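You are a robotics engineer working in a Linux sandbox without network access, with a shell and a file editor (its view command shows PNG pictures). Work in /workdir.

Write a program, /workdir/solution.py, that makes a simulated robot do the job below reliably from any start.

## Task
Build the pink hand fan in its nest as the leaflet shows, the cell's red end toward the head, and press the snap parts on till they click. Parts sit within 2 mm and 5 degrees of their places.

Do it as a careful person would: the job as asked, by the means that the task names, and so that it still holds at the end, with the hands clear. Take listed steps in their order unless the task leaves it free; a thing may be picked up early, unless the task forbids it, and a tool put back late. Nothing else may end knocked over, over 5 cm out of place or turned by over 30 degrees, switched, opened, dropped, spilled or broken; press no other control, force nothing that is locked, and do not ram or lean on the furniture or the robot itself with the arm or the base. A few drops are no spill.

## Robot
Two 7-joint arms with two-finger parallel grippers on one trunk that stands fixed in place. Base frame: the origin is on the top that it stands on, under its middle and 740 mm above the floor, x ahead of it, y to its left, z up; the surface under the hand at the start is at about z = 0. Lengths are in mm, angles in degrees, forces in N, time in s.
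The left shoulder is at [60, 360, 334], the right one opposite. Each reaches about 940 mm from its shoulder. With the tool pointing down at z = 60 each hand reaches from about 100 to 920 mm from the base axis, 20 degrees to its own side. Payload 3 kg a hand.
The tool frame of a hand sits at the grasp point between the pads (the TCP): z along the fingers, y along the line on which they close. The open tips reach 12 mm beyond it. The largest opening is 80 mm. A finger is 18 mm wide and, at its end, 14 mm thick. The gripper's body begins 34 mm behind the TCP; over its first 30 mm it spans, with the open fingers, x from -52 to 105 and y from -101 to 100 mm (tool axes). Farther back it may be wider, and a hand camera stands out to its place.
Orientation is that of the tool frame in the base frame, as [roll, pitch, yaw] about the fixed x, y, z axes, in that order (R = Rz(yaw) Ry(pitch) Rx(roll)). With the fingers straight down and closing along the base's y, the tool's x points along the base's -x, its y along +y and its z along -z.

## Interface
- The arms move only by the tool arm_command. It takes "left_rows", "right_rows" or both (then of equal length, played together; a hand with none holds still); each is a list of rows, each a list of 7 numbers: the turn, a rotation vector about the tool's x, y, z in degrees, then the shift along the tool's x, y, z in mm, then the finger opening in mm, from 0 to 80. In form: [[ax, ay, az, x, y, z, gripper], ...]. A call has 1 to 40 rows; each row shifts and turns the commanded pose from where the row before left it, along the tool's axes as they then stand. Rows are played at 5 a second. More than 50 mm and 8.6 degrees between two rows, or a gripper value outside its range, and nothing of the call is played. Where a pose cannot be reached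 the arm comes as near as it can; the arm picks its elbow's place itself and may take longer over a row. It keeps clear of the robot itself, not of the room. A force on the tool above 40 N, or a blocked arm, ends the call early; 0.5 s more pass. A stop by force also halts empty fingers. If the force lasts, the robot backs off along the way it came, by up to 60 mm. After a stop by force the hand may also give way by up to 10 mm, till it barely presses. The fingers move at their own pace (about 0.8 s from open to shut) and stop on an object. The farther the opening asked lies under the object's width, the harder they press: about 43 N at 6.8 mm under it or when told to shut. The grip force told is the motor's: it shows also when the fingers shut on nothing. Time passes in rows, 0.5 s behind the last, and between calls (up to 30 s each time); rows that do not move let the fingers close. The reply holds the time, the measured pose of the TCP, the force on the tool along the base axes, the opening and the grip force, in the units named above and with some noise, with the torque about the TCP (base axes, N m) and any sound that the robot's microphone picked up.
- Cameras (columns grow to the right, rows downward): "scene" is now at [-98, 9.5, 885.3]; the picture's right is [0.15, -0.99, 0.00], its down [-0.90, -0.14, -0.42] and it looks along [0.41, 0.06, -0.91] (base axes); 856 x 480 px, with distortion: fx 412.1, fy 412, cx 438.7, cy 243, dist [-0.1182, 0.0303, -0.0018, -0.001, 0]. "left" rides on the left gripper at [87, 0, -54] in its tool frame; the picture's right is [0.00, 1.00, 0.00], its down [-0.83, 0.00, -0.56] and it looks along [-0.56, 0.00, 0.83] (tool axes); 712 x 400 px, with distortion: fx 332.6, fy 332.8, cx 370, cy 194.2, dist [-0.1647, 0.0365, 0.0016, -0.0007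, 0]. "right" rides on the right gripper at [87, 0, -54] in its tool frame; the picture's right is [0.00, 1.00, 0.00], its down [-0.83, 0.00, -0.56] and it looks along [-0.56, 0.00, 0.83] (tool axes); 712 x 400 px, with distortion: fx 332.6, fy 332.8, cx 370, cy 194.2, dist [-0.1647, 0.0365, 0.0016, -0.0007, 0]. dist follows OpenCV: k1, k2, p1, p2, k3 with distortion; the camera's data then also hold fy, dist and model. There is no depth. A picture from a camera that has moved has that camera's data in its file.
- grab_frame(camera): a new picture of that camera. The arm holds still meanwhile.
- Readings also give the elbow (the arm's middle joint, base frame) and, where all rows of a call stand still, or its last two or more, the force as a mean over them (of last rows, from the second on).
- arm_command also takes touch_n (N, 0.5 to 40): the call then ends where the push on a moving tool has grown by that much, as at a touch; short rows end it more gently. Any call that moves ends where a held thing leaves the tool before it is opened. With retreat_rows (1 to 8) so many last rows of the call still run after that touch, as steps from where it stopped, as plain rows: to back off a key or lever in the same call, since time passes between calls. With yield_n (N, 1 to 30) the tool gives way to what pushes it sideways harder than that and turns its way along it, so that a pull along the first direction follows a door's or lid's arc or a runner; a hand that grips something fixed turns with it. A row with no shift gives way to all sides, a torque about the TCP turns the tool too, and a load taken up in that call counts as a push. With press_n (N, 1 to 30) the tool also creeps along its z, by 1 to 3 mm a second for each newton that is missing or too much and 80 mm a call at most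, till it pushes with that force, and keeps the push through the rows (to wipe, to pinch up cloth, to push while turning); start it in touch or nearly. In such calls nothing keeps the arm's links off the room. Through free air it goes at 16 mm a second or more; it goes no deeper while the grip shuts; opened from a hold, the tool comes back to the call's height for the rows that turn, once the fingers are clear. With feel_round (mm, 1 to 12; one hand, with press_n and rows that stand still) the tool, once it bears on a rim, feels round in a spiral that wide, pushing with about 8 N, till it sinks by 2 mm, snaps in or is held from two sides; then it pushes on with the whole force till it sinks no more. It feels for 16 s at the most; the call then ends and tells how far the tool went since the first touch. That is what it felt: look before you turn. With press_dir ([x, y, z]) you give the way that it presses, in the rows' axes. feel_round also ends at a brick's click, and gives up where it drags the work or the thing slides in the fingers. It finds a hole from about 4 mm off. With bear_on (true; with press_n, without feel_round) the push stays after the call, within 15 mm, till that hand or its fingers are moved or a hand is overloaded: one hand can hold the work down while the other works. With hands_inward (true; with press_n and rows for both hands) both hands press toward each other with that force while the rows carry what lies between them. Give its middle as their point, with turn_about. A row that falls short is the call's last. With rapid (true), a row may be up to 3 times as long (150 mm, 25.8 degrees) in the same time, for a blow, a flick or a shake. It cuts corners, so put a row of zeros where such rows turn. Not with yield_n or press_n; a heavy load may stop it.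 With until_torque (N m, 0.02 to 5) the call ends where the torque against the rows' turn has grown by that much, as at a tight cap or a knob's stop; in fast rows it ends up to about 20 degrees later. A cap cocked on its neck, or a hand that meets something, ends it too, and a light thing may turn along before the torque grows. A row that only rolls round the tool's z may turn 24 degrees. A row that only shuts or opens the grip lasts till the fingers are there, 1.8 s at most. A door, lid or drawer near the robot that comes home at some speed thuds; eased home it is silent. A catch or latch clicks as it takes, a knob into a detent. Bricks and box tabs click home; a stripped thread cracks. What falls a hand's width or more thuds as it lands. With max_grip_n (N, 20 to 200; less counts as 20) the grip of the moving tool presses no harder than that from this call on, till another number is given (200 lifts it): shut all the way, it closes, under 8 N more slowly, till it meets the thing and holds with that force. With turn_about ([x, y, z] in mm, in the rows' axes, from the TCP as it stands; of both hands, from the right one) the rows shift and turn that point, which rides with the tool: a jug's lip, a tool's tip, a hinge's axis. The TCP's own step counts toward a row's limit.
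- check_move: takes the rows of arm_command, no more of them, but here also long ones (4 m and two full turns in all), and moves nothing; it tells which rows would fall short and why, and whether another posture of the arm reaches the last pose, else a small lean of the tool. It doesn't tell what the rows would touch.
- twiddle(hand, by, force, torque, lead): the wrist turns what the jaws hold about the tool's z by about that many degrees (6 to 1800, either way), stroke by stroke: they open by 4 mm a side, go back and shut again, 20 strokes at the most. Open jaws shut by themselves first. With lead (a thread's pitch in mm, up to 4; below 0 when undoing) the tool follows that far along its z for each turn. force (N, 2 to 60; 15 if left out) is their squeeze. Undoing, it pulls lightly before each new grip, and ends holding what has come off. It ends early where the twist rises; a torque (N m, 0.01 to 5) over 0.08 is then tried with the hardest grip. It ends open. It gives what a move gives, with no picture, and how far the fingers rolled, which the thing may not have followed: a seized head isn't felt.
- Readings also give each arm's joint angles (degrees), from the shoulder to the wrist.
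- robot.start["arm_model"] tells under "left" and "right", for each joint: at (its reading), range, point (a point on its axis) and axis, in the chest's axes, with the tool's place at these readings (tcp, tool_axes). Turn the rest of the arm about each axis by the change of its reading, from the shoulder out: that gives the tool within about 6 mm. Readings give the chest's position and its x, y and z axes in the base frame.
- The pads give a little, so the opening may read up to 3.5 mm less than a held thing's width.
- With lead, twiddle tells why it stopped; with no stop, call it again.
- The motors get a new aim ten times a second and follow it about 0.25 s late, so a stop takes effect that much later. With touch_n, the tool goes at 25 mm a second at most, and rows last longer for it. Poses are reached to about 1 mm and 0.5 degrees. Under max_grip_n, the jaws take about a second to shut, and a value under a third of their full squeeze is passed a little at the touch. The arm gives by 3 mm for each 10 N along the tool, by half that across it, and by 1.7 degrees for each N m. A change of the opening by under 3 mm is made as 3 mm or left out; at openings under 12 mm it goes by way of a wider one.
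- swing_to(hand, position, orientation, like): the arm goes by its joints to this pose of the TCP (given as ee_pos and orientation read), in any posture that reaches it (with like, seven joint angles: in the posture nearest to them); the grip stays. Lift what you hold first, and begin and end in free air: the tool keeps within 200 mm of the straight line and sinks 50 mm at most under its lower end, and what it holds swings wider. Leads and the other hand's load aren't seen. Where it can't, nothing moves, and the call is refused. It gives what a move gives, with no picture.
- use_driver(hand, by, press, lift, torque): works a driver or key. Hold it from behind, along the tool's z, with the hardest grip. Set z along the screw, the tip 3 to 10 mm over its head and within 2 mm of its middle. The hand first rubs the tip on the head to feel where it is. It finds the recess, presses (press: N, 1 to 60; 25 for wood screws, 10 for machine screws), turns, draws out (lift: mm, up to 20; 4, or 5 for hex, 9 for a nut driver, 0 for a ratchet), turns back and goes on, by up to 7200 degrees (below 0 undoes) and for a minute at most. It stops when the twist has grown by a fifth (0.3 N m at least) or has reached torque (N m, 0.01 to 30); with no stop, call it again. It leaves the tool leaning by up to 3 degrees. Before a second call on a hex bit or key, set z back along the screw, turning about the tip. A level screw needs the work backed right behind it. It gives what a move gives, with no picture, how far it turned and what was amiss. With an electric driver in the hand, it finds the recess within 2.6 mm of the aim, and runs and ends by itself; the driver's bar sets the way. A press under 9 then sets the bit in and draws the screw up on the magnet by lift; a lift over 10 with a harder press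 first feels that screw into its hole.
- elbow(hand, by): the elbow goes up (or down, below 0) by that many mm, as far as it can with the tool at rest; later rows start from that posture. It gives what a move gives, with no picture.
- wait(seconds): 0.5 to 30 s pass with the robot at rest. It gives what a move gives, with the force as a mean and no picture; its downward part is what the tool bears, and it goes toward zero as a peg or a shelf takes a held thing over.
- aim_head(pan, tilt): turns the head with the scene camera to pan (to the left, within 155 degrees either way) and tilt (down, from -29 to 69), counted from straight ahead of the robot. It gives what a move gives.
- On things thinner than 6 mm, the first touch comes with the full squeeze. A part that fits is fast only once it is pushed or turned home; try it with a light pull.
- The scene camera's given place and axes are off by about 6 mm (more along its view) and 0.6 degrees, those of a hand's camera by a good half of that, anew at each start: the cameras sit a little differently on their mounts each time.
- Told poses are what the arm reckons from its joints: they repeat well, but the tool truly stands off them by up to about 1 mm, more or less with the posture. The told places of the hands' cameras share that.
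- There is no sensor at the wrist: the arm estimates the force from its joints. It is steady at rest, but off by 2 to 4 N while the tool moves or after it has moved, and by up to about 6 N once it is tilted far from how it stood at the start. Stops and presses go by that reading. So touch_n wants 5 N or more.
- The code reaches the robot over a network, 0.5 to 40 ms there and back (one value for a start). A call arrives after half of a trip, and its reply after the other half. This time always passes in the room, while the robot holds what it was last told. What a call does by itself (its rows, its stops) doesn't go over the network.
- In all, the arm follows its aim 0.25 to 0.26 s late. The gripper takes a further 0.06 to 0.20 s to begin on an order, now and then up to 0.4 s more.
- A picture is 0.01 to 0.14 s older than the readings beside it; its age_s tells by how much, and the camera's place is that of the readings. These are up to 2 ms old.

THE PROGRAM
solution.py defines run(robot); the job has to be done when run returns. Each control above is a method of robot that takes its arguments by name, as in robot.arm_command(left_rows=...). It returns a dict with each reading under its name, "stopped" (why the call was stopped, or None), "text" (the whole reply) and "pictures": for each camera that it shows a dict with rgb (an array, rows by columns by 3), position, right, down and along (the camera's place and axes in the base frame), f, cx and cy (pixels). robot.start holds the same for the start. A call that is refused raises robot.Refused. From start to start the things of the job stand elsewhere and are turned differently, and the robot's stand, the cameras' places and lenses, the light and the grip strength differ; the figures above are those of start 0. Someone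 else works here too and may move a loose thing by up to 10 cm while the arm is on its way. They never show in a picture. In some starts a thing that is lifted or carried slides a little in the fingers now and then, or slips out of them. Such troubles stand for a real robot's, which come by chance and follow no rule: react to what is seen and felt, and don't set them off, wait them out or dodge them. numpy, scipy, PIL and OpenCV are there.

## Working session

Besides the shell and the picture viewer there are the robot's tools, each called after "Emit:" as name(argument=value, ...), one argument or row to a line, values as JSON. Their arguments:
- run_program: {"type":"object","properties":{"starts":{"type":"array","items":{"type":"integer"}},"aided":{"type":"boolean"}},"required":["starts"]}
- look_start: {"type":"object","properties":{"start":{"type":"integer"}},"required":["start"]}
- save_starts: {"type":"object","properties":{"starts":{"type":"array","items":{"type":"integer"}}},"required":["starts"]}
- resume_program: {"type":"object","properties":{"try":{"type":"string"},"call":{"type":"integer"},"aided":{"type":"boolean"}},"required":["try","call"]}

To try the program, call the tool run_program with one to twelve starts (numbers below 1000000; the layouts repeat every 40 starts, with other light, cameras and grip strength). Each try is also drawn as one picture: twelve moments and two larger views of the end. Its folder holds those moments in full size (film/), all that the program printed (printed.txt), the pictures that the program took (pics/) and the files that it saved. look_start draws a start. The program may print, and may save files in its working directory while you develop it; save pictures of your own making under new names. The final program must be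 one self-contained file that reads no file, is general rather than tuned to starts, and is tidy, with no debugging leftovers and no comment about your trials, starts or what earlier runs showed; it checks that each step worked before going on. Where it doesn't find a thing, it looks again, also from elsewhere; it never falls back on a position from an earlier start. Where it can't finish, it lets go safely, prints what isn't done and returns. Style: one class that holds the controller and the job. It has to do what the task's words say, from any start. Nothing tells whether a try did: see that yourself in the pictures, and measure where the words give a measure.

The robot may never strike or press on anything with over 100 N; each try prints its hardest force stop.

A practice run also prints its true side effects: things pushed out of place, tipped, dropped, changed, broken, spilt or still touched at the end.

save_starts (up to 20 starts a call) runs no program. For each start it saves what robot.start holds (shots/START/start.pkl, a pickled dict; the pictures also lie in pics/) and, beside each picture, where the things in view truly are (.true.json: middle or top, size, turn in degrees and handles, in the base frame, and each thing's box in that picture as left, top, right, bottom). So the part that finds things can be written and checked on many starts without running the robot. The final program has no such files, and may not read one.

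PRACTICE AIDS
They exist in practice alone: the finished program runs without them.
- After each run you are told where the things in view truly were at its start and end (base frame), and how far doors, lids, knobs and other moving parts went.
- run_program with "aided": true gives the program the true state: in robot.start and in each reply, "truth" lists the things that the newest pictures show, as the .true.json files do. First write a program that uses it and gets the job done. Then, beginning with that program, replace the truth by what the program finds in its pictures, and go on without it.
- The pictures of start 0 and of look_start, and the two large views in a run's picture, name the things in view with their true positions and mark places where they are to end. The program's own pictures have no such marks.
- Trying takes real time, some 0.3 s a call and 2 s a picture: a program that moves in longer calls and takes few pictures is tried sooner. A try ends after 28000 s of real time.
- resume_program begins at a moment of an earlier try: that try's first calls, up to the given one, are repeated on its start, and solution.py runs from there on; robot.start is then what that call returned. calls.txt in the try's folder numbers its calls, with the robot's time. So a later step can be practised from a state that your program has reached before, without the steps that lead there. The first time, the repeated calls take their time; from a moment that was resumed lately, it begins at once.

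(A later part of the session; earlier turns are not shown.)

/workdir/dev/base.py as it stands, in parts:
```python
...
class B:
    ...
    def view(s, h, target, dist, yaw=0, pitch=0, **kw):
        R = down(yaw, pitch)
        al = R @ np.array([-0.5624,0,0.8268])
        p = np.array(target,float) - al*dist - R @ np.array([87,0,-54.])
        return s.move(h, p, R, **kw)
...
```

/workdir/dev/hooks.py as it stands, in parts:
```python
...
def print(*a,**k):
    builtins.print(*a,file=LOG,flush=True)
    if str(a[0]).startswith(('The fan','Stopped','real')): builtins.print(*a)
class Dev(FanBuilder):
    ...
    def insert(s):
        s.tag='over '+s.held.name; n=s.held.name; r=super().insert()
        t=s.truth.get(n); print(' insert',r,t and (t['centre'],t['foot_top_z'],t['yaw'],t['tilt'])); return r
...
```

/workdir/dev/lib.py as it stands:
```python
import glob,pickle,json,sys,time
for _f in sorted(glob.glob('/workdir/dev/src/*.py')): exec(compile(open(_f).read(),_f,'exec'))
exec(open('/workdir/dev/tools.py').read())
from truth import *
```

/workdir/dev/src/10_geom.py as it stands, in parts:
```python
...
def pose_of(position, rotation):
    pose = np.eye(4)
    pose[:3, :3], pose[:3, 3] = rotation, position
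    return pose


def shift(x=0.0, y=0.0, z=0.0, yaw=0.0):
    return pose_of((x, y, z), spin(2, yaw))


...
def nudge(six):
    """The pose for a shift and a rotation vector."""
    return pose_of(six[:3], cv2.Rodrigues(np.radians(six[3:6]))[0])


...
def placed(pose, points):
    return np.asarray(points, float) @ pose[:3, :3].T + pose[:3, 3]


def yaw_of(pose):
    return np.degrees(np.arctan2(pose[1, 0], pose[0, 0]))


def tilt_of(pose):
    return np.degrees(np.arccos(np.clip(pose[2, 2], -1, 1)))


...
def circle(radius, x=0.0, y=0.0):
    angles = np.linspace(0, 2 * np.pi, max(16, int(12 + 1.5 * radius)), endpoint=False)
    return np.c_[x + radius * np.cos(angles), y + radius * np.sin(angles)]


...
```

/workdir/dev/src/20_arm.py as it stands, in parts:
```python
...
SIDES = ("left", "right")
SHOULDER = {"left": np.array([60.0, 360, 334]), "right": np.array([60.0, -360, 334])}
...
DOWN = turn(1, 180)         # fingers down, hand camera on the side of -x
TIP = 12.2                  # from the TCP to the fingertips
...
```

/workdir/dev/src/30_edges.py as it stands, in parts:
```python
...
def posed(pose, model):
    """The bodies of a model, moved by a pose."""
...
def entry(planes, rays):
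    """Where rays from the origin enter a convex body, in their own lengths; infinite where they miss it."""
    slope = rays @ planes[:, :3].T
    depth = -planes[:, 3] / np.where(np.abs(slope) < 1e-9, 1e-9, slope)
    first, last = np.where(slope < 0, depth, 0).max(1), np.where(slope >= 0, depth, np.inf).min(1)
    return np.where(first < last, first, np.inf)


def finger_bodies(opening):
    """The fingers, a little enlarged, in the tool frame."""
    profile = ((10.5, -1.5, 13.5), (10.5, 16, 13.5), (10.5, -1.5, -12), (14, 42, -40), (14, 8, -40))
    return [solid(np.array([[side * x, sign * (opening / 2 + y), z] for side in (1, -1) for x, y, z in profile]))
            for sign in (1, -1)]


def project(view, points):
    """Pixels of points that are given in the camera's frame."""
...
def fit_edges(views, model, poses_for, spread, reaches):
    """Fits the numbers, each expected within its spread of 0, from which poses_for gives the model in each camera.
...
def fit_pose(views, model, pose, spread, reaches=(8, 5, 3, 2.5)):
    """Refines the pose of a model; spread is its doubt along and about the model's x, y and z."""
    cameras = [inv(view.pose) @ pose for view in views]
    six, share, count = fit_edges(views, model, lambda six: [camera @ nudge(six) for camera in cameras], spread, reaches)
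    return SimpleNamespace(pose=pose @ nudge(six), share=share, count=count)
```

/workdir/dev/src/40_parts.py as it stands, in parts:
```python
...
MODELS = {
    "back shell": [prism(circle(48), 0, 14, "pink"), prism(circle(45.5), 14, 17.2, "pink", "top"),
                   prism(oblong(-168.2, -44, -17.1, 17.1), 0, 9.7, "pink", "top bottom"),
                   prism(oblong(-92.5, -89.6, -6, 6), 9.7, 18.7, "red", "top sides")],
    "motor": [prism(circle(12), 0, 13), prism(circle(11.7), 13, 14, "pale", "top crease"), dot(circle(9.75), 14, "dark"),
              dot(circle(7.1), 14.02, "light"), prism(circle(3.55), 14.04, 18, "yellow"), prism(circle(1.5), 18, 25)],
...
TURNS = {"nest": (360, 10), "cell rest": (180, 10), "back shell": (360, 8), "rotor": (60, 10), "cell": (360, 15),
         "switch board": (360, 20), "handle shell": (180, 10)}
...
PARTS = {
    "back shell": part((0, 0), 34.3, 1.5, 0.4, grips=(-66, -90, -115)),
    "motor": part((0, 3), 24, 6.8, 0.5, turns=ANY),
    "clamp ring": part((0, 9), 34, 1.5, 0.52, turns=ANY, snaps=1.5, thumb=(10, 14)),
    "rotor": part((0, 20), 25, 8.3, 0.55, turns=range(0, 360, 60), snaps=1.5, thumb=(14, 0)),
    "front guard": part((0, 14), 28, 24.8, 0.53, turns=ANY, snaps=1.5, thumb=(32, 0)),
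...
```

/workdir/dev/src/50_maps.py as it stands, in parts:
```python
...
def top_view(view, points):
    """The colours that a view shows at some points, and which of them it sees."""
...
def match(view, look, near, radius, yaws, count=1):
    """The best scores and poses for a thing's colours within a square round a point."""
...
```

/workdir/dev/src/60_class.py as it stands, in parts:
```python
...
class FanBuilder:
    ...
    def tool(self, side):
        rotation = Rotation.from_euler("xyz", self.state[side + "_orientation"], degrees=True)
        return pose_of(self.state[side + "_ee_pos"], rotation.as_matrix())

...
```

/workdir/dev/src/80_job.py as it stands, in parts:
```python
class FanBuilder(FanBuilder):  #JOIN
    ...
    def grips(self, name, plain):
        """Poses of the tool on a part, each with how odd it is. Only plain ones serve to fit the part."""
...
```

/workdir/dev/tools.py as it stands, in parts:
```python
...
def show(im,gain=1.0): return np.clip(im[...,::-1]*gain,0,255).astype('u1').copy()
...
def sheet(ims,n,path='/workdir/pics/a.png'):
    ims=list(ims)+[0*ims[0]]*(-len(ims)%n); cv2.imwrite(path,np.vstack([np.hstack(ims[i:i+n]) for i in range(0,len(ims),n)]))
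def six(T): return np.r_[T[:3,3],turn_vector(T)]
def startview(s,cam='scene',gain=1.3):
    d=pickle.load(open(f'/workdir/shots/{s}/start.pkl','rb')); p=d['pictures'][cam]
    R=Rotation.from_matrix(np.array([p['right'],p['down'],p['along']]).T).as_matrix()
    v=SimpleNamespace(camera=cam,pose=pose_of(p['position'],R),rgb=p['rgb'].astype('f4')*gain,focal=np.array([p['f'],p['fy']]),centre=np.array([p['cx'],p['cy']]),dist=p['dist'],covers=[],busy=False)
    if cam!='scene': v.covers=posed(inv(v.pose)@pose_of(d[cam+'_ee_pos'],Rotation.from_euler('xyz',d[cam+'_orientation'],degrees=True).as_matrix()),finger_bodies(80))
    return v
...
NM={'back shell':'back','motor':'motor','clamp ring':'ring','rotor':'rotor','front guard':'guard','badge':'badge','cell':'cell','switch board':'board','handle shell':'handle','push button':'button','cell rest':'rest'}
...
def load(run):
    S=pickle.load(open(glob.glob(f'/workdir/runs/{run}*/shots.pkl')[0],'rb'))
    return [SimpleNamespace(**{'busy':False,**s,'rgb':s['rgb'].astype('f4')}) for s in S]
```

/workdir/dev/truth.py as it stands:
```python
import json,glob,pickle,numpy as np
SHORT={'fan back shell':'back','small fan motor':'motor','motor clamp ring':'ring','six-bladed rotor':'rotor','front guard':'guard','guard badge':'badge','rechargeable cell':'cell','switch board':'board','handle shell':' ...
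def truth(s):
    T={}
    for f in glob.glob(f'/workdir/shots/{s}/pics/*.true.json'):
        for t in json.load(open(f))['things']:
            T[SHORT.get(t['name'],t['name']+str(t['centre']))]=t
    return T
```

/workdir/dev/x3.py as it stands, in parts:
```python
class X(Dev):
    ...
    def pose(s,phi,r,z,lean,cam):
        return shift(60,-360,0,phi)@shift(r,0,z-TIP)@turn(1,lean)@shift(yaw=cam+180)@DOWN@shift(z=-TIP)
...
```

View /workdir/pics/a.png

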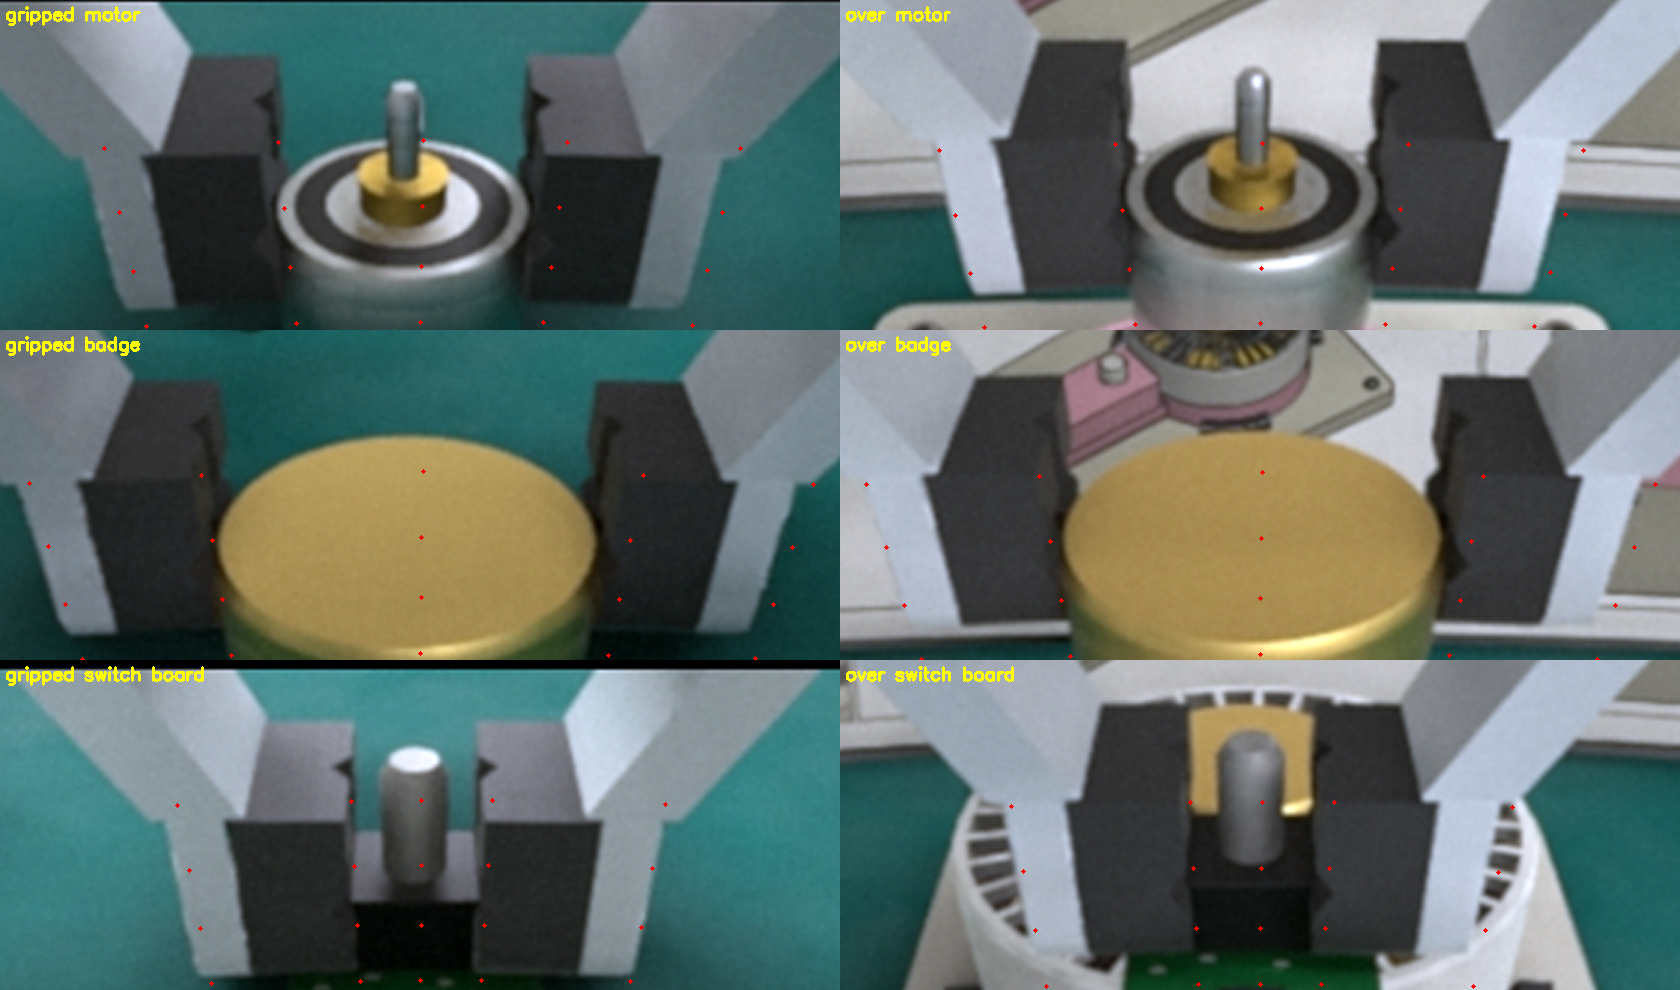

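```bash
cd /workdir && cat > /tmp/a.py <<'E'
import sys; sys.path.insert(0,'/workdir/dev')
from lib import *
for run in ('013_start24','012','013_start22','013_start25','011'):
  S=load(run)
  for side in SIDES:
    V=[v for v in S if v.camera==side]
    if len(V)<5: continue
    A=np.concatenate([np.c_[v.tool[:3,:3],np.eye(3)] for v in V]); b=np.concatenate([(v.pose@inv(v.mount))[:3,3]-v.tool[:3,3] for v in V])
    A2=np.r_[A,1e-2*np.c_[np.eye(3),np.zeros((3,3))]]; b2=np.r_[b,1e-2*np.array([87,0,-54])]
    x=np.linalg.lstsq(A2,b2,rcond=None)[0]; r=(b-A@x).reshape(-1,3)
    print(run,side,len(V),x,'res',r.std(0),np.abs(r).max(0))
S=load('013_start24')
for v in S:
    if v.camera=='left': print(v.tag.ljust(22),v.tool[:3,3].round(),round(yaw_of(v.tool@DOWN)),round(tilt_of(v.tool@DOWN)),(v.pose@inv(v.mount))[:3,3]-placed(v.tool,(87,0,-54)))
d=pickle.load(open('shots/24/start.pkl','rb')); p=d['pictures']['left']; print({k:v for k,v in p.items() if k!='rgb'},d['left_ee_pos'],d['left_orientation'])
E
python /tmp/a.py
```

```text
013_start24 left 29 [ 86.6   -0.03 -53.63   1.26   0.75   0.07] res [0.16 0.08 0.14] [0.43 0.18 0.35]
013_start24 right 39 [ 86.61   0.01 -53.45  -0.05   0.29  -1.  ] res [0.13 0.15 0.14] [0.32 0.32 0.36]
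012 left 33 [ 86.59   0.01 -53.42   1.26  -0.09   0.32] res [0.16 0.17 0.15] [0.37 0.48 0.29]
012 right 22 [ 86.62  -0.07 -49.85   0.11   0.3    2.72] res [0.19 0.11 0.19] [0.5  0.28 0.53]
013_start22 left 16 [ 86.58   0.   -58.4    0.37  -1.13  -4.72] res [0.12 0.15 0.16] [0.18 0.24 0.48]
013_start22 right 17 [ 86.63   0.01 -53.2    0.25  -0.04  -0.54] res [0.13 0.14 0.14] [0.25 0.26 0.29]
013_start25 left 6 [ 86.61  -0.03 -66.05   0.72  -0.99 -12.28] res [0.27 0.12 0.13] [0.47 0.19 0.18]
013_start25 right 12 [ 86.66  -0.03 -48.5    0.25   0.1    4.06] res [0.14 0.13 0.15] [0.34 0.28 0.23]
011 left 34 [ 86.63   0.01 -49.41   0.7   -0.99   4.29] res [0.11 0.17 0.16] [0.28 0.35 0.35]
011 right 25 [ 86.62   0.01 -59.54   0.23   0.03  -6.95] res [0.15 0.22 0.13] [0.41 0.37 0.24]
nest                   [308. 128. 163.] 0 0 [ 1.61  0.9  -0.35]
nest                   [420. 137.  92.] -90 0 [ 1.41  0.4  -0.2 ]
nest                   [280. 138.  92.] -90 0 [ 1.15  0.31 -0.3 ]
nest                   [280. 127.  93.] 90 0 [ 1.34  1.2  -0.5 ]
nest                   [416. 127.  92.] 60 0 [ 1.5   1.   -0.15]
nest                   [334. 132. 105.] -180 0 [ 0.81  0.71 -0.65]
hover switch board     [ 307. -254.   65.] -133 0 [ 1.14  0.45 -0.4 ]
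hover motor            [ 168. -114.   69.] -75 0 [ 1.14  0.44 -0.15]
gripped motor          [ 168. -116.   20.] -75 0 [ 1.25  0.3  -0.55]
over motor             [414. 128.  82.] 0 0 [1.99 0.71 0.  ]
placed motor           [415. 129.  82.] 0 0 [ 1.59  0.75 -0.25]
hover front guard      [492. 474.  87.] 30 0 [ 1.66  1.09 -0.35]
gripped front guard    [492. 475.  37.] 30 0 [ 1.66  0.78 -0.2 ]
over front guard       [413. 130. 111.] 0 0 [ 1.48  0.59 -0.34]
placed front guard     [414. 131. 110.] 0 0 [ 1.47  0.74 -0.29]
hover badge            [ 218. -258.   64.] -15 0 [ 1.57  0.65 -0.3 ]
gripped badge          [ 219. -257.   15.] -15 0 [ 1.47  0.68 -0.45]
over badge             [413. 128. 114.] 0 0 [ 2.09  0.6  -0.3 ]
placed badge           [414. 130. 112.] 0 0 [ 1.9  0.8 -0.2]
scene                  [203. -20. 194.] 0 0 [ 1.7   0.85 -0.3 ]
hover switch board     [ 308. -252.   66.] -67 0 [ 1.48  0.35 -0.3 ]
hover switch board     [ 308. -253.   66.] -140 0 [ 0.78  0.4  -0.15]
gripped switch board   [ 306. -254.   16.] -140 0 [ 1.12  0.57 -0.25]
over switch board      [345. 130.  90.] 0 0 [ 1.71  0.68 -0.4 ]
placed switch board    [345. 131.  87.] 0 0 [ 1.5   0.79 -0.3 ]
hover handle shell     [322. 515.  66.] 50 26 [ 1.4   0.91 -0.35]
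hover handle shell     [301. 497.  66.] -131 0 [ 0.97  0.44 -0.15]
gripped handle shell   [302. 498.  16.] -132 0 [ 0.81  0.54 -0.5 ]
over handle shell      [305. 129.  86.] 0 0 [ 1.4   0.66 -0.2 ]
{'position': array([454.5, 317.3, 401.3]), 'right': array([-0.,  1., -0.]), 'down': array([0.83, 0.  , 0.56]), 'along': array([ 0.56, -0.  , -0.83]), 'f': 332.6, 'cx': 370.0, 'cy': 194.2, 'fy': 332.8, 'dist': array([-0.16,  0.04,  0.  , -0.  ,  0.  ]), 'model': 'radial', 'age_s': 0.034} [539.8, 316.4, 347.7] [-179.9, 0.0, -179.9]
```

```bash
cd /workdir
cat >> dev/tools.py <<'E'
def load_rigid(run):
    S=load(run)
    for side in SIDES:
        V=[v for v in S if v.camera==side]
        if len(V)<3: continue
        off=np.mean([(v.pose@inv(v.mount))[:3,3]-placed(v.tool,(86.6,0,-53.6)) for v in V],0)*(1,1,0)
        M=[inv(v.tool)@shift(*-off)@v.pose@inv(v.mount) for v in V]
        m=pose_of(np.mean([k[:3,3] for k in M],0),Rotation.from_matrix([k[:3,:3] for k in M]).mean().as_matrix())
        for v in V:
            v.pose=v.tool@m@v.mount; v.off=off; v.covers=posed(inv(v.pose)@v.tool,finger_bodies(v.w))
    return S
E
cat > dev/t_held.py <<'E'
import sys; sys.path.insert(0,'/workdir/dev')
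from lib import *
def fit_in_hand(v,name,before,starts,spread,reaches=(7,4,2.5,2.5)):
    cam=inv(v.pose)@v.tool; G=shift(z=TIP-3); out=[]
    for dx,dz in starts:
        b=shift(dx,0,dz)@before
        s,share,count=fit_edges([v],MODELS[name],lambda s:[cam@G@nudge(s)@inv(G)@b],spread,reaches)
        out.append((count,share,G@nudge(s)@inv(G)@b))
    return out
def pairs(run):
    S=load_rigid(run)
    for i,v in enumerate(S):
        k,_,name=v.tag.partition(' ')
        if k=='gripped':
            h=S[i-1]; P=v.tool@v.held['pose']
            f=fit_pose([h],MODELS[name],shift(*P[:2,3]-h.off[:2],0,yaw_of(P)),[5,5,0.02,.01,.01,3 if name in TURNS else .01])
            base=inv(v.tool)@f.pose; base[1,3]-=placed(base,(PARTS[name].grips[0],0,0))[1]; g=v
        if k=='over' and v.held: yield name,h,g,v,base
if __name__=='__main__':
  rows={}
  for run in sys.argv[1:]:
    for name,h,g,o,base in pairs(run):
        line=f'{run[-7:]:8s}{g.camera[0]}'
        for v,busy in ((g,False),(g,True),(o,True)):
            v.busy=busy
            (c,sh,p),=fit_in_hand(v,name,base,[(0,0)],[1,0.5,0.1,0.1,0.2,0.5 if name in TURNS else 0.01],(4,2.5,2.5))
            d=six(shift(z=3-TIP)@p@inv(base)@shift(z=TIP-3))
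            line+=f'  [{d[0]:5.1f}{d[1]:5.1f}{d[2]:5.1f} p{d[4]:4.1f} y{d[5]:4.1f}] {sh:.2f} {c:3d}'
        rows.setdefault(name,[]).append(line)
  for n,l in rows.items(): print(n); print('\n'.join(l))
E
python dev/t_held.py 012 013_start24 013_start20 013_start22 013_start25
```

```text
back shell
012     l  [  0.0  0.0 -0.1 p 0.0 y-0.1] 0.91  41  [ -0.2 -0.0  0.0 p-0.2 y-0.1] 0.96  43  [ -0.6 -0.1  0.1 p-0.4 y-0.0] 0.87  39
start24 r  [ -0.9  0.1 -0.0 p-0.1 y 0.0] 1.00  47  [  0.5  0.1  0.1 p-0.2 y-0.0] 0.98  46  [  0.3  0.1  0.1 p-0.4 y 0.1] 0.94  44
start20 r  [ -0.6 -0.1 -0.1 p-0.1 y 0.1] 1.00  45  [ -0.7 -0.1  0.0 p-0.2 y 0.1] 0.93  42  [  0.5 -0.2  0.1 p-0.4 y 0.3] 0.78  35
start22 r  [ -0.7  0.0 -0.0 p-0.1 y-0.0] 0.98  46  [  0.7  0.0  0.0 p-0.1 y-0.0] 1.00  45  [ -1.0 -0.1  0.0 p-0.3 y 0.1] 0.81  38
start25 r  [ -1.0  0.0  0.0 p-0.2 y-0.1] 1.00  45  [ -1.1 -0.0  0.1 p-0.3 y-0.1] 0.98  43  [ -1.2 -0.0  0.1 p-0.4 y-0.1] 0.74  32
motor
012     l  [  0.1  0.1 -0.1 p-0.2 y 0.0] 0.88 110  [  0.1  0.1 -0.1 p-0.2 y 0.0] 0.82 103  [  0.1  0.1 -0.1 p-0.1 y 0.0] 0.61  76
start24 l  [ -0.8  0.2 -0.1 p-0.2 y-0.0] 0.76  94  [ -0.8  0.2 -0.2 p-0.2 y 0.0] 0.72  88  [ -0.8  0.2 -0.1 p-0.1 y 0.0] 0.40  48
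start22 r  [  0.2  0.0 -0.0 p-0.1 y 0.0] 0.72  90  [  0.0  0.0  0.0 p 0.1 y-0.0] 0.77  96  [ -0.0  0.0  0.0 p 0.1 y 0.0] 0.54  67
clamp ring
012     l  [ -0.2 -0.0  0.0 p 0.2 y 0.0] 0.84  81  [ -0.2 -0.0  0.0 p 0.1 y 0.0] 0.84  81  [  0.0 -0.1  0.0 p 0.3 y 0.0] 0.58  56
start24 r  [ -0.4  0.1 -0.0 p 0.1 y-0.0] 0.88  85  [ -0.4  0.1  0.0 p 0.2 y-0.0] 1.00  97  [ -0.4  0.1  0.1 p 0.3 y-0.0] 0.87  84
start22 l  [  0.1  0.1  0.1 p 0.2 y-0.0] 0.88  85  [  0.1  0.1  0.1 p 0.4 y 0.0] 1.00  97  [  0.4  0.2  0.1 p 0.3 y-0.0] 0.58  56
rotor
012     l  [  0.3 -0.2 -0.0 p 0.3 y 0.0] 0.65  73  [  0.2 -0.2 -0.0 p 0.3 y 0.0] 0.65  73  [  0.3 -0.2 -0.0 p 0.4 y-0.1] 0.61  68
start24 r  [ -0.1  0.2 -0.1 p 0.1 y 0.0] 0.58  67  [ -0.3  0.2 -0.1 p 0.3 y-0.1] 0.66  75  [ -0.1  0.1  0.0 p 0.2 y 0.1] 0.52  61
start22 l  [  0.3  0.0 -0.0 p-0.0 y-0.0] 0.56  64  [  0.2  0.0 -0.0 p 0.1 y 0.0] 0.54  61  [  0.3  0.0  0.0 p 0.1 y-0.0] 0.55  63
front guard
012     l  [ -0.1  0.1 -0.4 p-0.2 y 0.0] 0.79 177  [ -0.1  0.1 -0.4 p-0.1 y 0.0] 0.87 193  [ -0.1  0.0 -0.3 p 0.0 y 0.0] 0.78 173
start24 l  [  0.0  0.1 -0.2 p-0.1 y-0.0] 0.76 170  [  0.0  0.1 -0.2 p-0.1 y-0.0] 0.83 188  [ -0.0  0.1 -0.1 p 0.2 y-0.0] 0.81 183
badge
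012     r  [  0.6  0.1  0.0 p-0.1 y 0.0] 0.70  37  [  0.3  0.0  0.1 p 0.4 y-0.0] 0.90  47  [  0.4  0.1  0.1 p 0.5 y-0.0] 0.91  48
start24 l  [ -0.8  0.1 -0.1 p-0.4 y-0.0] 0.81  43  [ -0.8  0.1 -0.1 p-0.2 y 0.0] 0.91  48  [ -0.9  0.2 -0.0 p 0.1 y 0.0] 0.85  46
cell
012     r  [ -0.5  0.0 -0.0 p-0.1 y-0.1] 1.00  70  [ -0.4  0.0 -0.1 p-0.1 y-0.2] 0.90  64  [ -0.7  0.1  0.1 p-0.0 y-0.1] 0.91  64
start24 r  [ -0.1  0.1 -0.1 p-0.0 y-0.0] 0.99  71  [ -0.1  0.1 -0.1 p-0.0 y-0.0] 0.99  71  [ -0.3  0.1  0.1 p-0.1 y-0.1] 0.79  55
switch board
012     l  [  0.2 -0.1 -0.0 p-0.0 y 0.3] 0.90  35  [  0.4 -0.1 -0.0 p-0.0 y 0.3] 0.87  34  [  0.2 -0.0  0.0 p-0.1 y 0.3] 0.85  33
start24 l  [ -0.6  0.3 -0.1 p-0.0 y-0.3] 0.44  17  [ -0.6  0.2  0.0 p 0.0 y-0.1] 0.64  25  [ -0.5  0.1 -0.1 p 0.0 y 0.0] 0.72  28
handle shell
012     r  [ -0.5  0.0  0.4 p 0.2 y 0.0] 0.84  53  [ -0.6  0.0  0.5 p 0.2 y 0.0] 0.83  52  [ -0.3  0.2  0.2 p 0.6 y 0.2] 0.67  42
start24 l  [  0.2  0.1 -0.1 p 0.2 y 0.5] 0.73  27  [  0.1  0.1 -0.0 p 0.0 y 0.5] 0.73  27  [  0.0  0.1  0.0 p-0.0 y 0.5] 0.73  27
start24 r  [  0.3  0.1 -0.1 p-0.0 y 0.0] 0.78  36  [  0.2  0.1  0.0 p-0.2 y 0.0] 0.78  36  [ -1.6 -0.3  0.0 p 0.1 y 0.4] 0.22   9
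start24 r  [  0.4  0.1 -0.1 p 0.0 y 0.0] 0.79  38  [  0.3  0.1 -0.0 p-0.1 y 0.0] 0.79  38  [  0.2  0.2  0.1 p-0.2 y-0.0] 0.79  38
push button
012     r  [  0.4  0.0 -0.1 p-0.1 y-0.0] 1.00  23  [  0.4  0.0 -0.1 p-0.1 y-0.0] 1.00  23  [  0.4  0.1 -0.0 p-0.0 y 0.0] 0.70  16
start24 r  [  0.3  0.0 -0.1 p-0.1 y 0.0] 1.00  21  [  0.3  0.0 -0.1 p-0.1 y 0.0] 1.00  21  [  0.1  0.1  0.0 p 0.0 y 0.0] 0.86  18
```

```bash
cd /workdir && cat > /tmp/a.py <<'E'
import sys; sys.path.insert(0,'/workdir/dev')
from lib import *
import re,ast
E=[]
for f in glob.glob('runs/01[23]*/log.txt')+glob.glob('runs/012*/printed.txt'):
    for l in open(f):
        m=re.match(r' lower (\S+) (\[\[.*\]\])',l)
        if m:
            e=ast.literal_eval(m.group(2))
            if len(e)>=3 and abs(e[2][2])<2: E.append(e[:3])
E=np.array(E); print(E.shape,'std',E.std(0),'mean',E.mean(0))
for k in (0,1): print([round(np.corrcoef(E[:,k,a],E[:,k+1,a])[0,1],2) for a in range(3)])
from t_held import pairs
for run in ('012','013_start24','013_start22'):
    for name,h,g,o,base in pairs(run):
        P=g.tool@base; yaw=1 if name in TURNS else .01
        def one(v,sz): 
            v.busy=False; f=fit_pose([v],MODELS[name],P,[3,3,sz,.01,.01,yaw],(8,4,2.5,2.5)); return six(inv(P)@f.pose)[[0,2]]
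        cams=[inv(v.pose)@P for v in (h,g)]; ax=inv(P)[:3,:3]@g.tool[:3,1]
        def poses(n): return [cams[0]@shift(*(n[6]*ax))@nudge(n[:6])@shift(yaw=n[7]), cams[1]@nudge(n[:6])]
        n,sh,c=fit_edges([h,g],MODELS[name],poses,[2,2,1,.01,.01,yaw,2,3*yaw],(8,4,2.5,2.5))
        tx=inv(g.tool)[:3,:3]@P[:3,:3]@n[:3]
        print(run[-7:].ljust(8),g.camera[0],name.ljust(14),'reach',round(norm((g.tool[:3,3]-SHOULDER[g.camera])[:2])),'hover z',one(h,2)[1].round(2),'gripped z',one(g,2)[1].round(2),'both z',n[2].round(2),'tool xy',tx[:2].round(2),round(sh,2))
E
python /tmp/a.py; grep -h -E "=====|lower|station" runs/012*/printed.txt runs/012*/log.txt 2>/dev/null| cut -c1-60 | paste - - - | head -12
```

```text
(37, 3, 3) std [[0.44 0.34 0.39]
 [0.42 0.37 0.45]
 [0.41 0.38 0.48]] mean [[-0.06 -0.04 -0.12]
 [ 0.07 -0.    0.11]
 [-0.02  0.07 -0.08]]
[np.float64(-0.53), np.float64(-0.26), np.float64(-0.43)]
[np.float64(-0.4), np.float64(-0.33), np.float64(-0.56)]
012      l back shell     reach 359 hover z 1.11 gripped z 0.15 both z 0.73 tool xy [1.03 0.1 ] 0.85
012      l motor          reach 578 hover z 0.21 gripped z 0.48 both z 0.05 tool xy [0.06 0.07] 0.93
012      l clamp ring     reach 717 hover z -1.13 gripped z -0.26 both z 0.08 tool xy [-0.01 -0.02] 0.82
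012      l rotor          reach 779 hover z 0.22 gripped z 0.1 both z 0.07 tool xy [ 0.12 -0.17] 0.74
012      l front guard    reach 429 hover z 0.4 gripped z 0.41 both z 0.4 tool xy [0.01 0.09] 0.86
012      r badge          reach 478 hover z -0.01 gripped z 1.47 both z -0.55 tool xy [-0.36  0.07] 0.84
012      r cell           reach 432 hover z 0.34 gripped z 0.1 both z 0.28 tool xy [-0.05  0.04] 0.87
012      l switch board   reach 535 hover z 0.08 gripped z 0.72 both z 0.02 tool xy [ 0.08 -0.09] 0.95
012      r handle shell   reach 729 hover z -0.11 gripped z -0.71 both z -0.62 tool xy [-0.59  0.02] 0.83
012      r push button    reach 452 hover z 0.23 gripped z 0.96 both z -0.12 tool xy [-0.06  0.01] 0.97
start24  r back shell     reach 674 hover z 0.64 gripped z -0.11 both z 0.34 tool xy [0.37 0.14] 0.93
start24  l motor          reach 488 hover z 0.23 gripped z 0.67 both z 1.13 tool xy [0.86 0.18] 0.94
start24  r clamp ring     reach 422 hover z -0.42 gripped z -0.09 both z 0.38 tool xy [0.23 0.07] 0.85
start24  r rotor          reach 480 hover z 0.06 gripped z 0.12 both z 0.17 tool xy [0.08 0.19] 0.69
start24  l front guard    reach 447 hover z 0.44 gripped z 0.23 both z 0.31 tool xy [0.05 0.06] 0.85
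start24  l badge          reach 637 hover z 0.71 gripped z 3.28 both z 0.95 tool xy [0.68 0.16] 0.83
start24  r cell           reach 449 hover z 0.53 gripped z 0.14 both z 0.23 tool xy [0.14 0.09] 0.98
start24  l switch board   reach 661 hover z 1.06 gripped z 2.18 both z 1.75 tool xy [1.17 0.08] 0.83
start24  l handle shell   reach 279 hover z 0.33 gripped z 0.25 both z 0.28 tool xy [0.18 0.09] 0.84
start24  r handle shell   reach 458 hover z 0.66 gripped z 0.1 both z 0.26 tool xy [0.38 0.09] 0.85
start24  r handle shell   reach 500 hover z 0.53 gripped z 0.18 both z 0.29 tool xy [0.42 0.13] 0.86
start24  r push button    reach 391 hover z 0.22 gripped z 0.72 both z -0.03 tool xy [0.01 0.04] 0.99
start22  r back shell     reach 691 hover z 0.88 gripped z -0.0 both z 0.56 tool xy [0.72 0.01] 0.89
start22  r motor          reach 379 hover z -0.4 gripped z 0.39 both z -0.17 tool xy [-0.13  0.03] 0.87
start22  l clamp ring     reach 526 hover z -0.65 gripped z -0.37 both z -0.34 tool xy [-0.28  0.12] 0.91
start22  l rotor          reach 721 hover z 0.19 gripped z 0.01 both z 0.0 tool xy [0.08 0.06] 0.71
===== back shell 51 87.6	 station [ 0.06 -0.05  0.35  0.  ]	 lower 0.3 [[-0.1, -0.3, 0.2], [0.0, 0.1, -0.1], [0.3, 0.1, 
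===== motor 80 124.7	 station [0.29 0.24 0.27 0.01]	 lower -0.3 [[1.3, 0.1, 0.2], [-0.7, 0.6, -0.2], [0.6, 0.4, 
===== clamp ring 109 157.3	 station [ 0.41 -0.16  0.39 -0.  ]	 lower 1.0 [[-0.1, -0.6, -0.6], [-0.2, 0.6, -0.1], [-0.2, -0
===== rotor 141 191.8	 station [0.47 0.05 0.1  0.15]	 lower 1.1 [[0.8, -0.2, -0.4], [-0.3, -0.4, 0.3], [-0.5, 0.7
===== front guard 173 225.6	 station [ 0.41  0.07  0.29 -0.01]	 lower 0.7 [[0.4, 0.0, -0.1], [0.4, -0.1, 0.9], [-0.2, -0.3,
===== badge 207 260.0	 station [-0.11  0.06  0.09  0.03]	 lower 1.3 [[-0.0, 0.1, 0.0], [-0.5, -0.1, -0.1], [0.1, 0.6,
===== cell 242 299.0	 station [ 0.34 -0.07 -0.   -0.  ]	 lower 5.8 [[-0.9, 0.0, -0.5], [0.8, -0.3, 0.6], [-0.4, -0.1
===== switch board 269 326.2	 lower -0.1 [[-0.2, 0.0, -0.1], [0.1, -0.7, 0.7], [-0.1, 0.1	 station [ 0.41 -0.21  0.33 -0.01]
 lower -0.4 [[-0.2, 0.1, 0.2], [0.2, -0.2, -0.6], [0.2, 0.0,	===== handle shell 318 382.2	 station [ 0.26 -0.06  0.21  0.02]
 lower 1.9 [[-0.0, -0.1, 0.2], [0.5, 0.3, 0.1], [0.2, 0.1, -	===== push button 349 417.1	 station [ 0.12  0.06  0.15 -0.01]
 lower 1.0 [[-0.6, -0.7, -0.1], [-0.2, -0.1, -0.4], [0.0, 0.		
```

```bash
cd /workdir && cat > /tmp/a.py <<'E'
import sys; sys.path.insert(0,'/workdir/dev')
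from lib import *
ims=[]
for s in (20,28,37,25,17,6):
    v=startview(s); T=truth(s)
    k=min(NM.values(),key=lambda k:norm(np.array(T[k]['centre'][:2])-(60,-360)) if k in T else 1e9); print(s,k,T[k]['centre'],T[k]['yaw'])
    g=np.indices((500,500)).transpose(1,2,0)*0.7; P=np.dstack([250-g[...,0],-150-g[...,1],0*g[...,0]])
    c,seen=top_view(v,P); im=show(c,1.1)
    f=lambda p:(int((-150-p[1])/0.7),int((250-p[0])/0.7))
    for r in (72,105): cv2.circle(im,f((60,-360)),int(r/0.7),(0,255,255),1)
    cv2.rectangle(im,f((100,-360+92)),f((-100,-360-92)),(0,0,255),1); cv2.circle(im,f(T[k]['centre']),3,(255,0,255),-1)
    ims.append(im)
sheet(ims,3)
E
python /tmp/a.py; ls runs/013_start20 runs/013_start20/pics | head -40
```

```text
20 button [152.0, -297.0, 5.0] -110.0
28 cell [109.0, -257.0, 9.0] -90.0
37 ring [174.0, -332.0, 5.0] 118.0
25 motor [130.0, -263.0, 13.0] -141.0
17 badge [56.0, -237.0, 5.0] -179.0
6 button [89.0, -238.0, 5.0] 168.0
runs/013_start20:
calls.txt
film
film.png
log.txt
pics
printed.txt
shots.pkl
solution.py

runs/013_start20/pics:
000_left.json
000_left.png
000_right.json
000_right.png
000_scene.json
000_scene.png
005_left.json
005_left.png
009_left.json
009_left.png
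012_left.json
012_left.png
016_left.json
016_left.png
019_left.json
019_left.png
023_left.json
023_left.png
029_right.json
029_right.png
033_right.json
033_right.png
037_right.json
037_right.png
041_right.json
041_right.png
044_right.json
044_right.png
048_right.json
```

View /workdir/pics/a.png

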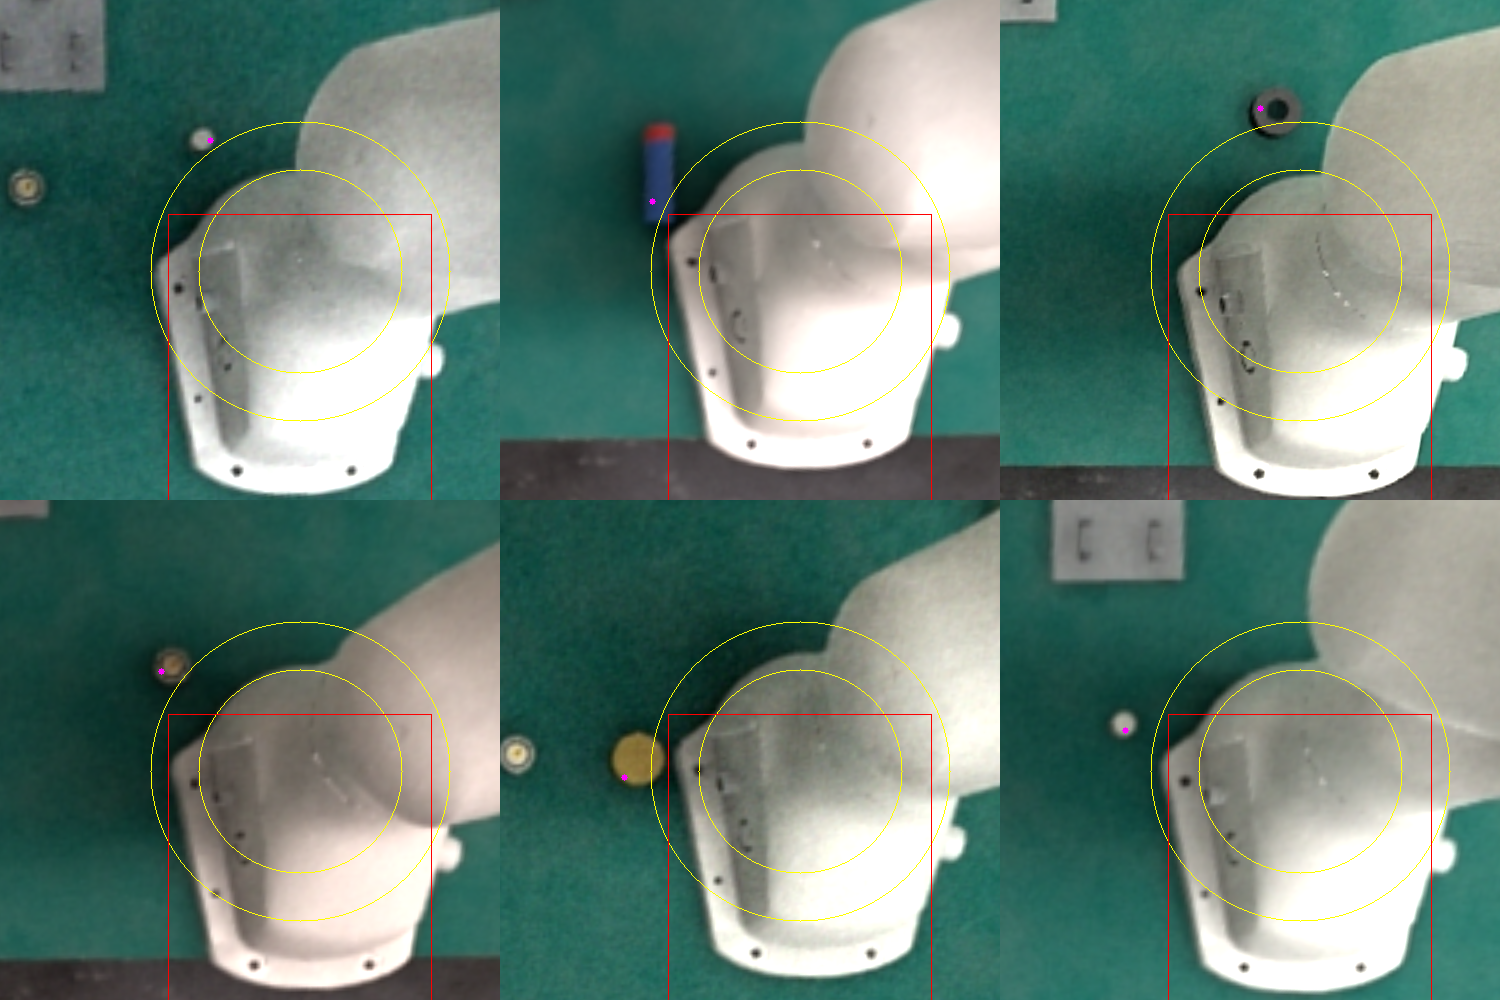

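```bash
cd /workdir && cat >> dev/src/30_edges.py <<'E'


def edge_field(view):
    """For each pixel the direction of its edge as a doubled angle, so that it reads the same on any background."""
    smooth = cv2.GaussianBlur(view.rgb, (0, 0), 0.9)
    across, down = cv2.Sobel(smooth, -1, 1, 0) / 8, cv2.Sobel(smooth, -1, 0, 1) / 8
    field = np.dstack([(across ** 2 - down ** 2).sum(2), 2 * (across * down).sum(2)])
    return field / ((across ** 2 + down ** 2).sum(2, keepdims=True) + 25)


def follow(before, after, model, moves):
    """How well each of some moves takes the edges of a model, given in the camera's frame, from one view to another."""
    first, second = edge_field(before), edge_field(after)
    rows, columns = np.nonzero(norm(first, axis=2) > 0.4)
    pixels = (np.c_[columns, rows] - before.centre) / before.focal
    rays = np.c_[cv2.undistortPoints(pixels[:, None], np.eye(3), np.asarray(before.dist, float))[:, 0], np.ones(len(rows))]
    depth = np.min([entry(body.planes - (0, 0, 0, 0.9), rays) for body in model], 0)
    depth[np.min([entry(body.planes, rays) for body in before.covers], 0) < depth + 3] = np.inf
    keep = np.flatnonzero(np.isfinite(depth))
    keep = keep[::1 + len(keep) // 1200]
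    points, wanted = rays[keep] * depth[keep, None], first[rows[keep], columns[keep]]
    pixels = project(after, np.array([placed(move, points) for move in moves])).astype(np.float32)
    return (cv2.remap(second, pixels, None, cv2.INTER_LINEAR) * wanted).sum((1, 2)) / (wanted ** 2).sum()
E
cat > dev/t_slide.py <<'E'
import sys; sys.path.insert(0,'/workdir/dev')
from t_held import *
ims=[]
for run in sys.argv[1:]:
    for name,h,g,o,base in pairs(run):
        t=time.time(); cam=inv(g.pose)@g.tool
        X,Z=np.arange(-9,9.1,.3),np.arange(-4,11,.3); D=[(x,z) for z in Z for x in X]
        sc=follow(g,o,posed(cam@base,MODELS[name]),[cam@shift(x,0,z)@inv(cam) for x,z in D])
        D=np.array(D); b=sc.argmax(); far=norm(D-D[b],axis=1)>3
        print(run[-7:].ljust(8),name.ljust(14),D[b].round(1),sc[b].round(2),'zero',sc[norm(D,axis=1).argmin()].round(2),'far',sc[far].max().round(2),D[far][sc[far].argmax()].round(1),round(time.time()-t,1))
        im=cv2.applyColorMap(cv2.resize((np.clip(sc.reshape(len(Z),-1),0,1)*255).astype('u1'),None,fx=3,fy=3),cv2.COLORMAP_JET); cv2.putText(im,name,(3,14),0,.45,(255,255,255),1); ims.append(im)
sheet(ims,8)
E
python dev/t_slide.py 012 013_start24 013_start22
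```

```text
012      back shell     [0.  0.2] 0.63 zero 0.63 far 0.48 [-2.7  1.7] 0.8
012      motor          [-0.3  0.2] 0.69 zero 0.68 far 0.67 [-2.7  2. ] 0.4
012      clamp ring     [-0.3  0.2] 0.76 zero 0.75 far 0.71 [ 2.1 -1.6] 0.3
012      rotor          [0.  0.2] 0.7 zero 0.7 far 0.59 [-2.4  2.3] 0.4
012      front guard    [ 0.  -0.1] 0.78 zero 0.78 far 0.58 [-2.4  2. ] 0.5
012      badge          [-1.2  0.8] 0.6 zero 0.58 far 0.55 [ 1.2 -1. ] 0.3
012      cell           [-0.9  0.8] 0.71 zero 0.69 far 0.65 [-3.3  2.9] 0.4
012      switch board   [0.  0.2] 0.88 zero 0.85 far 0.84 [-2.4  2.3] 0.3
012      handle shell   [-0.3  0.2] 0.63 zero 0.62 far 0.37 [-2.7  2. ] 0.3
012      push button    [-0.6  0.5] 0.6 zero 0.58 far 0.59 [-3.   2.3] 0.4
start24  back shell     [ 0.  -0.1] 0.79 zero 0.79 far 0.51 [-2.7  1.4] 0.6
start24  motor          [-0.3  0.2] 0.67 zero 0.65 far 0.64 [-3.  2.] 0.3
start24  clamp ring     [-0.3  0.2] 0.64 zero 0.62 far 0.6 [-2.7  2. ] 0.2
start24  rotor          [-0.3  0.2] 0.73 zero 0.73 far 0.61 [-2.7  2.3] 0.4
start24  front guard    [ 0.  -0.1] 0.79 zero 0.79 far 0.58 [-2.4  2. ] 0.4
start24  badge          [-0.3  0.2] 0.73 zero 0.73 far 0.66 [-2.7  2. ] 0.3
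start24  cell           [-0.9  0.8] 0.56 zero 0.55 far 0.49 [ 1.5 -1. ] 0.3
start24  switch board   [0.  0.2] 0.69 zero 0.67 far 0.65 [-2.4  2.3] 0.3
start24  handle shell   [-0.3  0.2] 0.7 zero 0.68 far 0.32 [-9.   0.5] 0.3
start24  handle shell   [0.  6.2] 0.68 zero 0.11 far 0.4 [-2.4  8.3] 0.4
start24  handle shell   [-0.3  0.2] 0.68 zero 0.66 far 0.38 [-2.7  2. ] 0.4
start24  push button    [-0.3  0.2] 0.61 zero 0.6 far 0.61 [-2.7  2. ] 0.6
start22  back shell     [ 0.  -0.1] 0.78 zero 0.78 far 0.51 [-2.7  1.4] 0.5
start22  motor          [-0.3  0.2] 0.73 zero 0.71 far 0.68 [-3.  2.] 0.5
start22  clamp ring     [-0.6  0.5] 0.63 zero 0.61 far 0.57 [ 1.8 -1.3] 0.3
start22  rotor          [0.  0.2] 0.8 zero 0.79 far 0.66 [-2.4  2.3] 0.5
```

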